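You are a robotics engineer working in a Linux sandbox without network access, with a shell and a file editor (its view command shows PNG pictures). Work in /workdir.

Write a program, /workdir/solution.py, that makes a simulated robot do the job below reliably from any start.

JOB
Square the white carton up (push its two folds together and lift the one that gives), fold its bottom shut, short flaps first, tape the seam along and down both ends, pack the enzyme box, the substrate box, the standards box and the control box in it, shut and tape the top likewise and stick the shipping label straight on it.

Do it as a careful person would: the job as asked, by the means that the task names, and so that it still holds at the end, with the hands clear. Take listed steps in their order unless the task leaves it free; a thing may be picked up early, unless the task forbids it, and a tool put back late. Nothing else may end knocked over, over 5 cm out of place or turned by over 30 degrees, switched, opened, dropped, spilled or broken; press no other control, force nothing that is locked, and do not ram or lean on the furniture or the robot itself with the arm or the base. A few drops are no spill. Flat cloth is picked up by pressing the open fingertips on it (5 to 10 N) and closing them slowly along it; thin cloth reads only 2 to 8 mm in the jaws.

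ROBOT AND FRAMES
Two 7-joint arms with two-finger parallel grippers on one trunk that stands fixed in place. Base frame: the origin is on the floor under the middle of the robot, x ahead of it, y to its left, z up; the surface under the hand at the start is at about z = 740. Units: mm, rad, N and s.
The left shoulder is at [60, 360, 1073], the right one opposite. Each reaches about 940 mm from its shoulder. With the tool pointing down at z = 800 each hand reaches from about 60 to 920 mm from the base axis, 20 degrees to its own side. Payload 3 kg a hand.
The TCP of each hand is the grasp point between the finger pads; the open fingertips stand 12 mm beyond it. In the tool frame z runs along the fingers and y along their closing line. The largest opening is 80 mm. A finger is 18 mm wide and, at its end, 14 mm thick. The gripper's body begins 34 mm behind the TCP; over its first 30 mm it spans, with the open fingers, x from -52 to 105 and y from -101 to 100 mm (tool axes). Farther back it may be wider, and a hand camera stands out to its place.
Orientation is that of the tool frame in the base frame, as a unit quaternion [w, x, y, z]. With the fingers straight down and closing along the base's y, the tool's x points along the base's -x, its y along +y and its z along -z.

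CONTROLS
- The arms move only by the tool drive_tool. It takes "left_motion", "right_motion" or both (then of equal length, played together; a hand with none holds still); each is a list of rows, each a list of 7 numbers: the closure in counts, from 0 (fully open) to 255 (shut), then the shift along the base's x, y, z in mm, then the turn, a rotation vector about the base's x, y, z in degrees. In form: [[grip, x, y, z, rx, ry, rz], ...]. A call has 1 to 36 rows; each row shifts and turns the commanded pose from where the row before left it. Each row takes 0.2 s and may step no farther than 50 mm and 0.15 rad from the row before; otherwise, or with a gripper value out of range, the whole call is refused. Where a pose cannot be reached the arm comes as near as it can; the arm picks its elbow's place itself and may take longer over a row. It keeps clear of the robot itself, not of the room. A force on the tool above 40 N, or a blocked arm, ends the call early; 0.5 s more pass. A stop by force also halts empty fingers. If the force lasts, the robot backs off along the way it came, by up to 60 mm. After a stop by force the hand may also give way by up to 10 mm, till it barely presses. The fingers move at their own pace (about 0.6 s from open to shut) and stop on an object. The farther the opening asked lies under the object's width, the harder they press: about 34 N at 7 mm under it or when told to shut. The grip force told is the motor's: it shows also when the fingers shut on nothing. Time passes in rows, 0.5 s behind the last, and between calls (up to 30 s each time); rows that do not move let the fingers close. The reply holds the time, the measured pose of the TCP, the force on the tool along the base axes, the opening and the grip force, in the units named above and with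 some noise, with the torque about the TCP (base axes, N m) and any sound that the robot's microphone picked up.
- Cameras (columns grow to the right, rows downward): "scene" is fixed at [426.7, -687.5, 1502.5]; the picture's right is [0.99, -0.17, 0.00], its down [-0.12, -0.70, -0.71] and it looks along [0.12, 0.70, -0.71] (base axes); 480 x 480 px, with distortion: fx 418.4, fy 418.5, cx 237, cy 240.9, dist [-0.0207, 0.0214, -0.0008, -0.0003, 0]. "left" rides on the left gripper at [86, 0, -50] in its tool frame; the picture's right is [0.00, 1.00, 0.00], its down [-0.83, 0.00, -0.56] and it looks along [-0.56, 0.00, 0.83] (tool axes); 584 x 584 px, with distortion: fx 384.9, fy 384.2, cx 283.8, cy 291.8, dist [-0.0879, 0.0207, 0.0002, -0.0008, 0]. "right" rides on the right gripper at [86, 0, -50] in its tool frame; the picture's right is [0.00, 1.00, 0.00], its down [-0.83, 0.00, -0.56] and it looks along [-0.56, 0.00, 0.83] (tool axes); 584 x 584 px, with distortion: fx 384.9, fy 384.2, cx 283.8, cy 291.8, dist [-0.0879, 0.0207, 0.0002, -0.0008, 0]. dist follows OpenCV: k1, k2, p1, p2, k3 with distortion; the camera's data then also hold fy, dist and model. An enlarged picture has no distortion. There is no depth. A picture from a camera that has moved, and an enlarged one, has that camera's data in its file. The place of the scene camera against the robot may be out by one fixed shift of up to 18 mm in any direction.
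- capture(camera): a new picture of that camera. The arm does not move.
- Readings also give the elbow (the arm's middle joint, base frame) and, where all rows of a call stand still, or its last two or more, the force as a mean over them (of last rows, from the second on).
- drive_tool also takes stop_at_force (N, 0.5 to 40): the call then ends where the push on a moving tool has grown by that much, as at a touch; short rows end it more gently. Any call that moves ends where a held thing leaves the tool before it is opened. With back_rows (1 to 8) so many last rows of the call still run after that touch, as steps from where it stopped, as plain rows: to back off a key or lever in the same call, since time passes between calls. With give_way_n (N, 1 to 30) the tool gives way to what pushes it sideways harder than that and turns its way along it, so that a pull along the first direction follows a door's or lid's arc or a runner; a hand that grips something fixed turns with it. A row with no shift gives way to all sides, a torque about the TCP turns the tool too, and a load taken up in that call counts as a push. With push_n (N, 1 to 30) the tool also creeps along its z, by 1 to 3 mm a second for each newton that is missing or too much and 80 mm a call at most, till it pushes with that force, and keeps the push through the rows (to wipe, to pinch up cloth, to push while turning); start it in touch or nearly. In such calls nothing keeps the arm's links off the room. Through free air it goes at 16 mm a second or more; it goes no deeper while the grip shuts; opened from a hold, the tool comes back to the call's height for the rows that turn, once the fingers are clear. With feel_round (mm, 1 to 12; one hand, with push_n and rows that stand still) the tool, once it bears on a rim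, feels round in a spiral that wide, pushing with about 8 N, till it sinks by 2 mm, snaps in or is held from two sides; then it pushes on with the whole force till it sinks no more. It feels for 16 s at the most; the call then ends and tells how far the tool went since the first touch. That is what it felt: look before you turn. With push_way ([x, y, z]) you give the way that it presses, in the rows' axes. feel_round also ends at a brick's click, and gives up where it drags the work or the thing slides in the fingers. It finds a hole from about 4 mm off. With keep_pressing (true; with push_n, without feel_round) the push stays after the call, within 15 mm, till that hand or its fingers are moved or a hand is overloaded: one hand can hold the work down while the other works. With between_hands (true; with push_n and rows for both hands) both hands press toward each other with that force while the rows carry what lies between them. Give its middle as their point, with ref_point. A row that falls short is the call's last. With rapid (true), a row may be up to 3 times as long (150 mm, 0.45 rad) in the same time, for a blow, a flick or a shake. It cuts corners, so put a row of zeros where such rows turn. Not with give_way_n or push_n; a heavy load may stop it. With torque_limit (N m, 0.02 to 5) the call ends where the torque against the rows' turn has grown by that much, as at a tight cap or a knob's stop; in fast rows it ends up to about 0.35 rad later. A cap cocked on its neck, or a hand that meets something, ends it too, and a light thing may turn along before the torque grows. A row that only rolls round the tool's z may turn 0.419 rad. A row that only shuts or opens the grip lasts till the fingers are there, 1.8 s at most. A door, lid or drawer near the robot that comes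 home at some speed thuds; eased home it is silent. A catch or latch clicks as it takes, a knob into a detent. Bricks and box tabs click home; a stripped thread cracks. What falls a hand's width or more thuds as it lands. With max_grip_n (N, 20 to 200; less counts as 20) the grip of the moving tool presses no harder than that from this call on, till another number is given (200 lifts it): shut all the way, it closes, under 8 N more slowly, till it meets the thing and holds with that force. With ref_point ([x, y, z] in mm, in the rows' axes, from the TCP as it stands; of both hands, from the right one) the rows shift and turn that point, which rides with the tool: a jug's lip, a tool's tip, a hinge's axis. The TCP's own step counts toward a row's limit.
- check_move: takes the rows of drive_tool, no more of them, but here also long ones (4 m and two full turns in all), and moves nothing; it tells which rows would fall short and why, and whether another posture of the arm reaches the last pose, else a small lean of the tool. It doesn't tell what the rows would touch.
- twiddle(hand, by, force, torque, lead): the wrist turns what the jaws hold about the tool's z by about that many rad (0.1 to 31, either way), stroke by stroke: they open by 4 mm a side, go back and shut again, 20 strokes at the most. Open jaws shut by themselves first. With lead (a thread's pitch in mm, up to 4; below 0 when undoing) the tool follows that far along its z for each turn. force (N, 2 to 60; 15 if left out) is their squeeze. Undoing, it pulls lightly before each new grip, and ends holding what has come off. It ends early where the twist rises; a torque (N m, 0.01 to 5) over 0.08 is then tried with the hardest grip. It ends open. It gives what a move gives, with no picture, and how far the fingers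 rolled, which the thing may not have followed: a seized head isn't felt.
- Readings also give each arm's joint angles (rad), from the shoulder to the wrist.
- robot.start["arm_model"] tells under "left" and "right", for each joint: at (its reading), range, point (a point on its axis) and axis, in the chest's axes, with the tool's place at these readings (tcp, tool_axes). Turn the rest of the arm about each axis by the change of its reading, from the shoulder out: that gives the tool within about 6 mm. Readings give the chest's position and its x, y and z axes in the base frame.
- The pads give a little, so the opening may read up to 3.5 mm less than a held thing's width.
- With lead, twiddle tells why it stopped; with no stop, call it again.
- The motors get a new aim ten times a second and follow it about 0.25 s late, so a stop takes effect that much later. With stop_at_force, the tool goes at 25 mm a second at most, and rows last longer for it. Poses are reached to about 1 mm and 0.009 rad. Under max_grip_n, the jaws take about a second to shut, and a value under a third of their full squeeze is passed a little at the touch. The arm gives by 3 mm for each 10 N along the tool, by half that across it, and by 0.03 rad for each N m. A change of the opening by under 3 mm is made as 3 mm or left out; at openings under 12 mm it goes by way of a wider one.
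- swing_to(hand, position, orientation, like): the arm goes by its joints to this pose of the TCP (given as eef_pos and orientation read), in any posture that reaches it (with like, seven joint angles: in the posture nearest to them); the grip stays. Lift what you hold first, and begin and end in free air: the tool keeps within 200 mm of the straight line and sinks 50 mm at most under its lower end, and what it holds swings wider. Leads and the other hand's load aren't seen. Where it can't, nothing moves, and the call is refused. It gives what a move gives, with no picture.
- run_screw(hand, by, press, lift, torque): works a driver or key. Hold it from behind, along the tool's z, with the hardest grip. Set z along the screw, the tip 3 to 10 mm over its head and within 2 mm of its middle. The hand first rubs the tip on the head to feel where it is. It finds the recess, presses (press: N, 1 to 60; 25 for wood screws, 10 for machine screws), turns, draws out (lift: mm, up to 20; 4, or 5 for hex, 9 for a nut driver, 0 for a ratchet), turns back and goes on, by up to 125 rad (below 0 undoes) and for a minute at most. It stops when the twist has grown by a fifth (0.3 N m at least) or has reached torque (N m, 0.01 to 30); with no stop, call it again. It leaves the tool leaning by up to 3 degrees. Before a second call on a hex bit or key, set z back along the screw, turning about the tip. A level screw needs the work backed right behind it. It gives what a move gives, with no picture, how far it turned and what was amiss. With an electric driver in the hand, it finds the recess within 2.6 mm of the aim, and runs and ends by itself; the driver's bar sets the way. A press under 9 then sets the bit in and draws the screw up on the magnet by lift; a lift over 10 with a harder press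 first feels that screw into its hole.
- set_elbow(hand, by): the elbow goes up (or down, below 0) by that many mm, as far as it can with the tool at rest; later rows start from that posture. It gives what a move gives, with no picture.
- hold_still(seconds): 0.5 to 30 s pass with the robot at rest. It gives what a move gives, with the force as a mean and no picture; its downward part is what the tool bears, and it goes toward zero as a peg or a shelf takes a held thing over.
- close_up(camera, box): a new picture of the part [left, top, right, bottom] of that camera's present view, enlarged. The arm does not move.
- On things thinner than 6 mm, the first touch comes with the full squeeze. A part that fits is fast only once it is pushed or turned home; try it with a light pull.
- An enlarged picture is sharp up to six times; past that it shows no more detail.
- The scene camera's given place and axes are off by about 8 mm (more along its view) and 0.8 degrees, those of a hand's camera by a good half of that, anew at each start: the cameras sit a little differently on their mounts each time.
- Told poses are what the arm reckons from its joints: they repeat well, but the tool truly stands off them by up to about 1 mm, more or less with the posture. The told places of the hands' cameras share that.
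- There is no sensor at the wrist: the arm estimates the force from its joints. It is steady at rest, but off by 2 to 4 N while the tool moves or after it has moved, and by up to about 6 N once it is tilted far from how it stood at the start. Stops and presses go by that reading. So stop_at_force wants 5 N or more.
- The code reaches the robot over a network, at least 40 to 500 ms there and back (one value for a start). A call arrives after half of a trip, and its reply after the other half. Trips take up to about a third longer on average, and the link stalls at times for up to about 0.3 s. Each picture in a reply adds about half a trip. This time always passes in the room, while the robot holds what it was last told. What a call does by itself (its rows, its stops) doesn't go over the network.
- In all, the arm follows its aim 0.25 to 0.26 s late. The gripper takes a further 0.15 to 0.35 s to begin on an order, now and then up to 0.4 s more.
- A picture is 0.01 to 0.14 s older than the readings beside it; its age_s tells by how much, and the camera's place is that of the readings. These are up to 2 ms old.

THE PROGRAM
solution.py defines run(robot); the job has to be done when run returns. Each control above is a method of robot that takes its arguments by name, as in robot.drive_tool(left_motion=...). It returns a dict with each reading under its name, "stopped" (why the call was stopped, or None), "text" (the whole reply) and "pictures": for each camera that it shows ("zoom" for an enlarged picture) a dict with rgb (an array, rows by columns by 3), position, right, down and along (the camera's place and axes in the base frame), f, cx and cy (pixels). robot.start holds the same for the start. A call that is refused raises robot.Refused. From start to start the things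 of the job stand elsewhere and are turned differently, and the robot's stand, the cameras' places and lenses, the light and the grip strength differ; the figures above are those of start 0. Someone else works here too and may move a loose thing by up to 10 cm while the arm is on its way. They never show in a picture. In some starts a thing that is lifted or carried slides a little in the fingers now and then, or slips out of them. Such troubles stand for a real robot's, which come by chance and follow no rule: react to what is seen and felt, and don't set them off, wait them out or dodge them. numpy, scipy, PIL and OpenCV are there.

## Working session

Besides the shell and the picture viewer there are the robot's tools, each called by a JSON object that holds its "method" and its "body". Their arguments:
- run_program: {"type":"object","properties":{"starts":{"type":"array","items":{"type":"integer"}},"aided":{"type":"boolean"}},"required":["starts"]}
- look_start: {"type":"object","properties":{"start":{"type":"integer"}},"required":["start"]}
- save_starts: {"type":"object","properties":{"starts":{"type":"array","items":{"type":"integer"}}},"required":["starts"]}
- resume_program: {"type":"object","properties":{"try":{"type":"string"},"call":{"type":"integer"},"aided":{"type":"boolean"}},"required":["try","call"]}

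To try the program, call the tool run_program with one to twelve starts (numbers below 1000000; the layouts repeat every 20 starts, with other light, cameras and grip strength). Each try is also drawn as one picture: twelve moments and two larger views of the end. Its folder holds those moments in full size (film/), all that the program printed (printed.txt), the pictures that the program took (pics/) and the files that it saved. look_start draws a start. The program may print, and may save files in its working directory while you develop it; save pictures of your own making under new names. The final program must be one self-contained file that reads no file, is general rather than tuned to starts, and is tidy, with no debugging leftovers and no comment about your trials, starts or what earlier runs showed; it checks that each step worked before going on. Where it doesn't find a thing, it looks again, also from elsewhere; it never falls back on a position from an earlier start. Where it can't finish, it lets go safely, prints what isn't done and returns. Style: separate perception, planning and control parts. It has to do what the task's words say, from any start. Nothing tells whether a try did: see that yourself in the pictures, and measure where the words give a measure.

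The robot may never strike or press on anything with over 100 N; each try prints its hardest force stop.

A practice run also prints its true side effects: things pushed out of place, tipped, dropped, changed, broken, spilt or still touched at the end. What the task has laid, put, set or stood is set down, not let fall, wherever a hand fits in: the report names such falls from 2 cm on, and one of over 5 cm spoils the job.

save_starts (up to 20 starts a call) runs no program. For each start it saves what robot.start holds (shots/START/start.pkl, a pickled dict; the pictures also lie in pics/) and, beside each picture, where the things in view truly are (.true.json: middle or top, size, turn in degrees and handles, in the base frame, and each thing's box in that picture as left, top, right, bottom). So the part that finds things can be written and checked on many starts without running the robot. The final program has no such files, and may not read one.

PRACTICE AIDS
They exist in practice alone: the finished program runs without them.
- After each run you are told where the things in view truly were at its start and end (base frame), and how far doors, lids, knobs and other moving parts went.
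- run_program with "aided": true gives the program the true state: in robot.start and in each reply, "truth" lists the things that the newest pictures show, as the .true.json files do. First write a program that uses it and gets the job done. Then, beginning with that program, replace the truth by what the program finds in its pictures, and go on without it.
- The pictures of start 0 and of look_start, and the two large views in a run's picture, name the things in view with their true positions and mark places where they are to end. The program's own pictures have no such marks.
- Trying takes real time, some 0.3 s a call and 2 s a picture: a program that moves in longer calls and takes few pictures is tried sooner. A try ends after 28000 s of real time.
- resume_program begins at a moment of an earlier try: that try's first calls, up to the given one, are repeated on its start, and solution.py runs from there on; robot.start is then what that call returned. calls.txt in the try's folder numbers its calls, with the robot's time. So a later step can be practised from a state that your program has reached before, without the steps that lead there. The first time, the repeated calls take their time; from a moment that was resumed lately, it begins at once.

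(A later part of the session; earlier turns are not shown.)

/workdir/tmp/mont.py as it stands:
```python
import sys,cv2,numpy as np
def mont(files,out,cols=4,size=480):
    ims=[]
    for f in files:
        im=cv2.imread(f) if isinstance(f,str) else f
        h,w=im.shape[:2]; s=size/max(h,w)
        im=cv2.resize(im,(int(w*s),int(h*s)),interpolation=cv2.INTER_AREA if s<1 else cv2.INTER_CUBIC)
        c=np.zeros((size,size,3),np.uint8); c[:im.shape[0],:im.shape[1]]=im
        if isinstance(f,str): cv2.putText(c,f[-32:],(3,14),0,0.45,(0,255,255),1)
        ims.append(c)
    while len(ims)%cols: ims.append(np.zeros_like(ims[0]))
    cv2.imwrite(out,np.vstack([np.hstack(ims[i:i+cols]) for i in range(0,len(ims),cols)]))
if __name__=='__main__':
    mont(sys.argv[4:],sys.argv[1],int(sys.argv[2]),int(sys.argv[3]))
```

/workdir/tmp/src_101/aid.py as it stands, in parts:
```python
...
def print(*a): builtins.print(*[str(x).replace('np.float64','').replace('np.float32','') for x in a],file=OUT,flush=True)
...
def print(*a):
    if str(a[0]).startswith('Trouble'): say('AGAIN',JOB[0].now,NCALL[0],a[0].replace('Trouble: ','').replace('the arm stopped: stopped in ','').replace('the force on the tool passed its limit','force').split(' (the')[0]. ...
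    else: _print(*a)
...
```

View /workdir/tmp/m1.jpg

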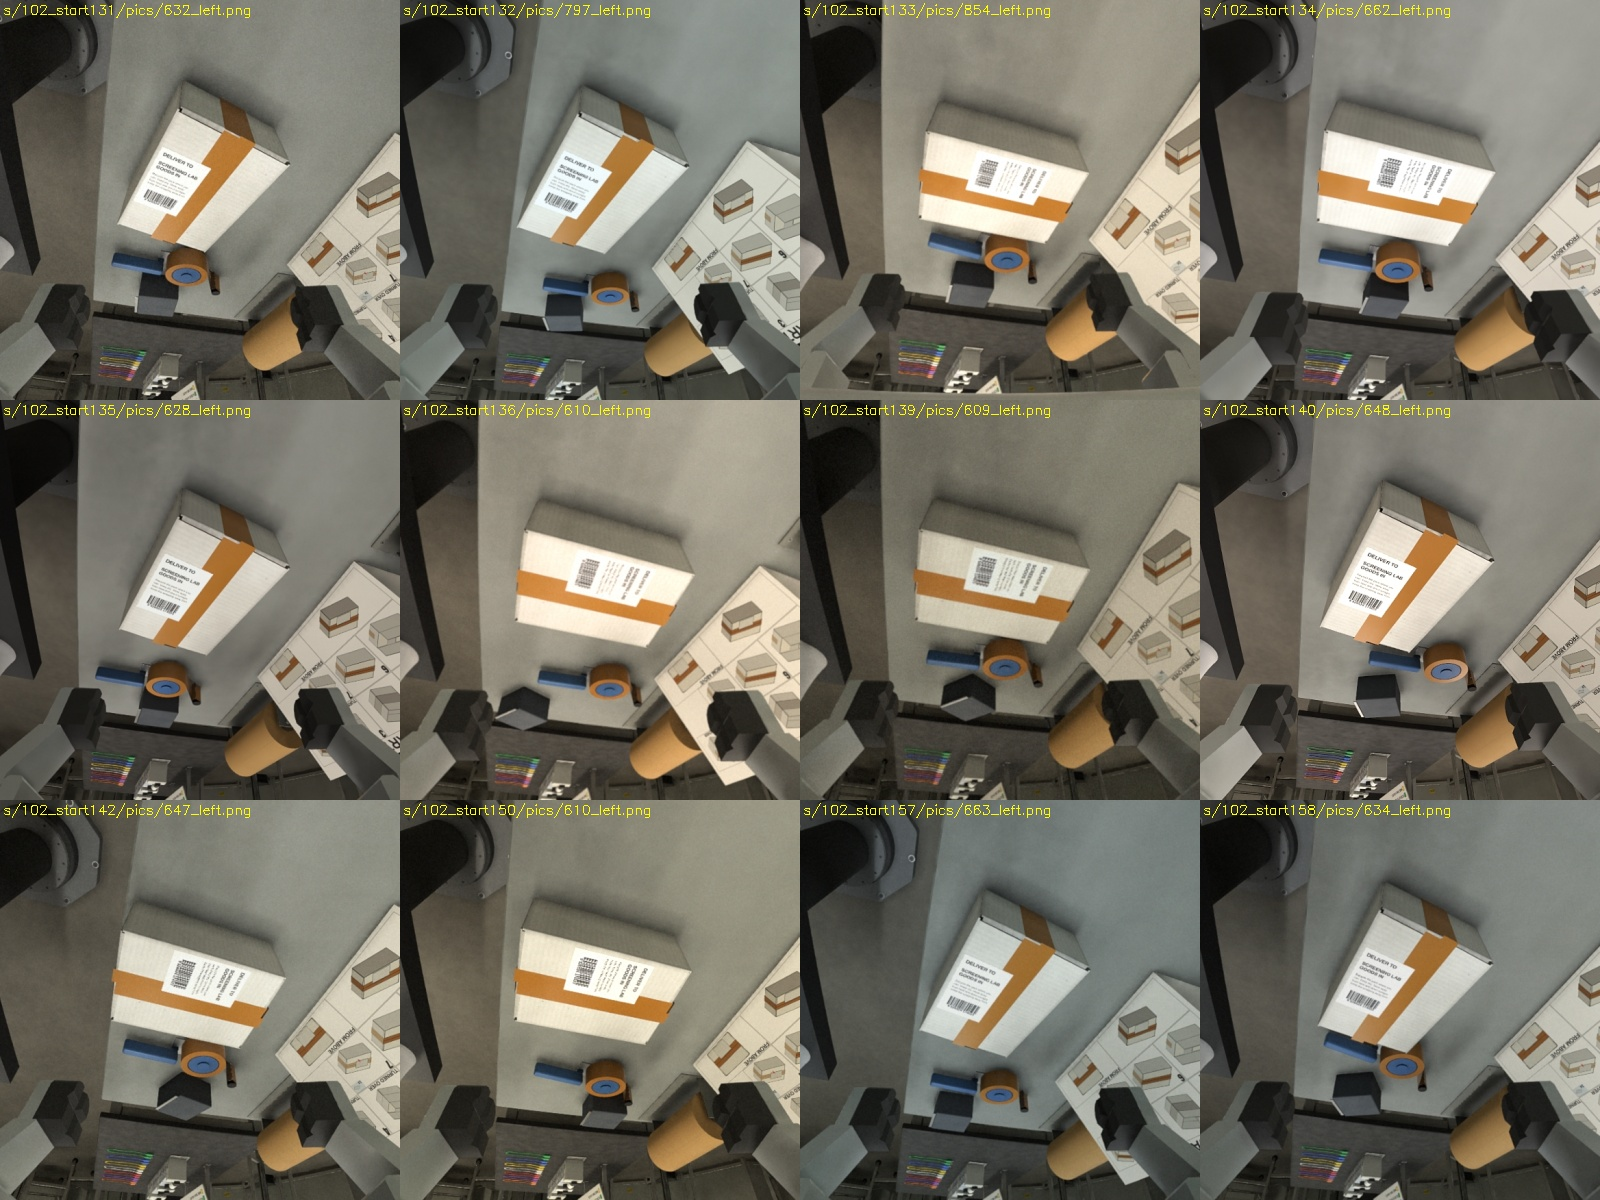

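View /workdir/tmp/m2.jpg

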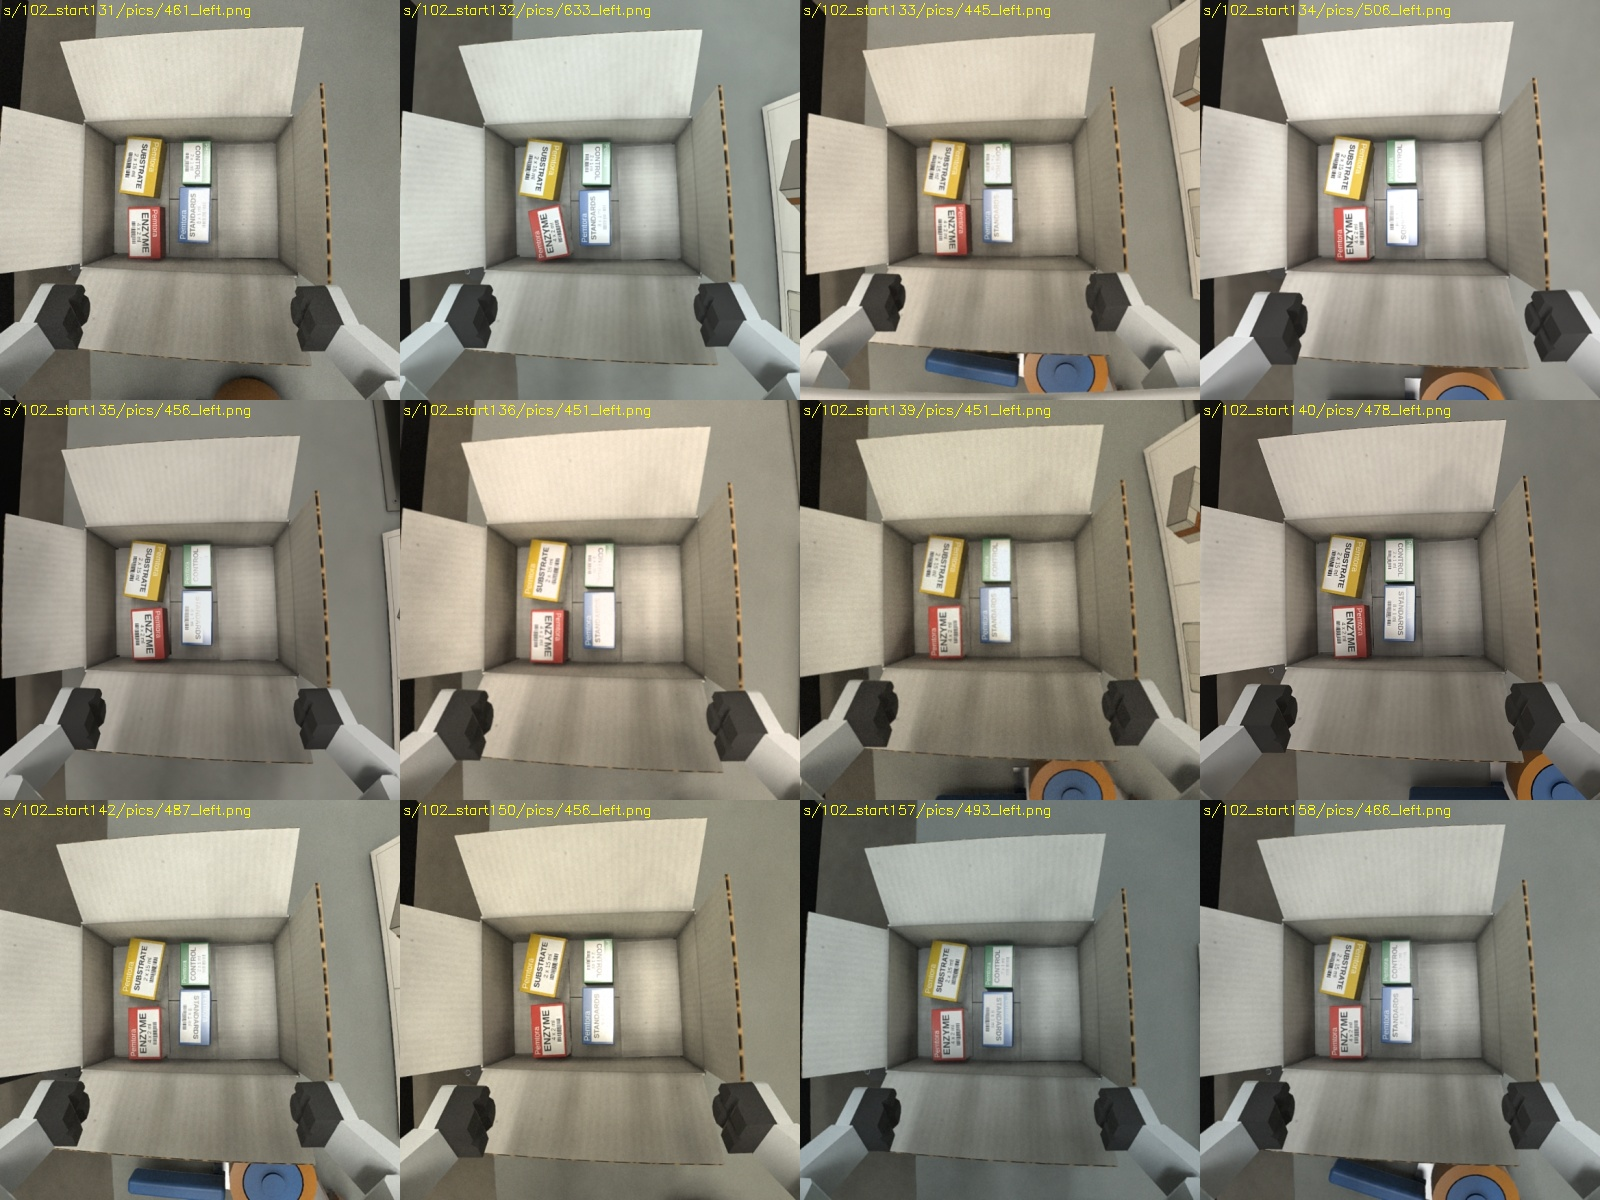

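View /workdir/tmp/m3.jpg

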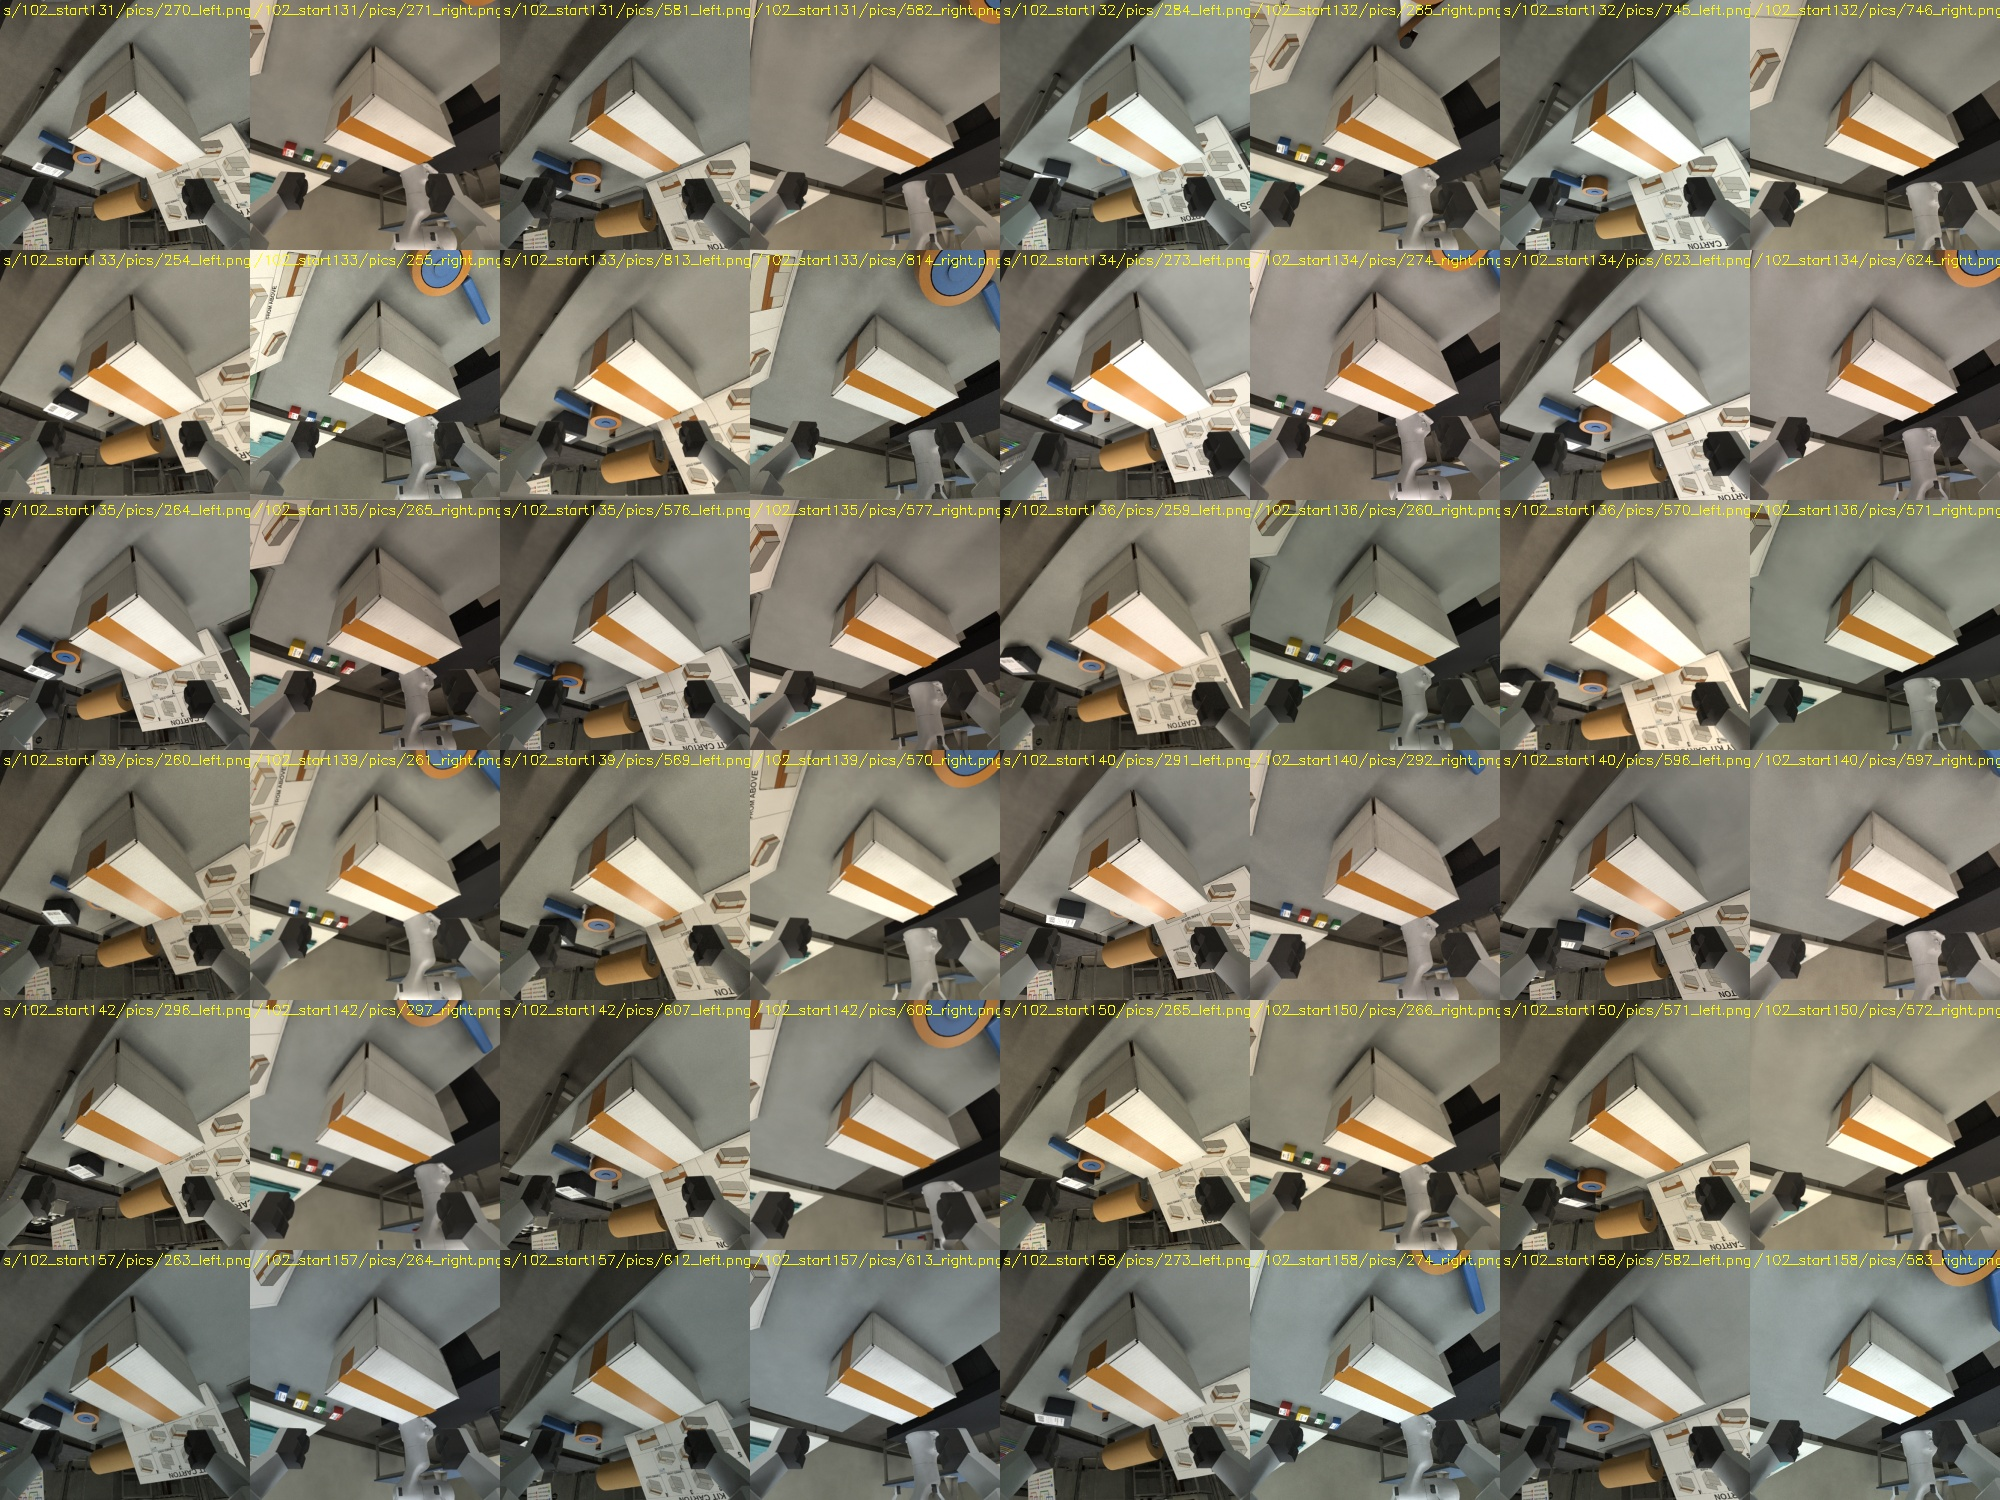

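```bash
cd /workdir; P=runs/102_start135/pics; python3 tmp/mont.py tmp/m1.jpg 3 400 $P/036_left.png $P/051_left.png $P/053_left.png; for n in 036 051 053; do python3 -c "import json;print([round(v) for v in json.load(open('$P/${n}_left.json'))['position']])"; done; cmp solution.py tmp/final_101.py && echo final unchanged
```

```text
[377, 274, 955]
[379, 278, 956]
[438, 332, 956]
final unchanged
```

View /workdir/tmp/m1.jpg

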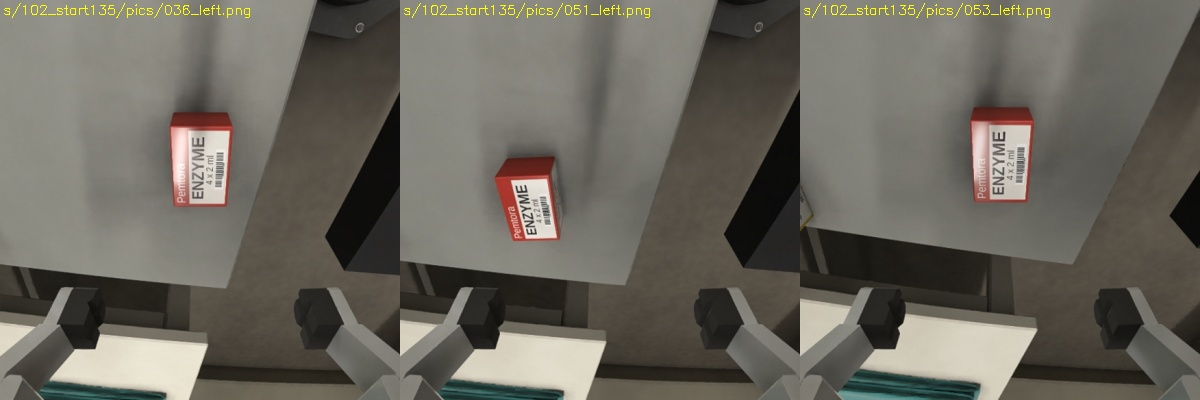

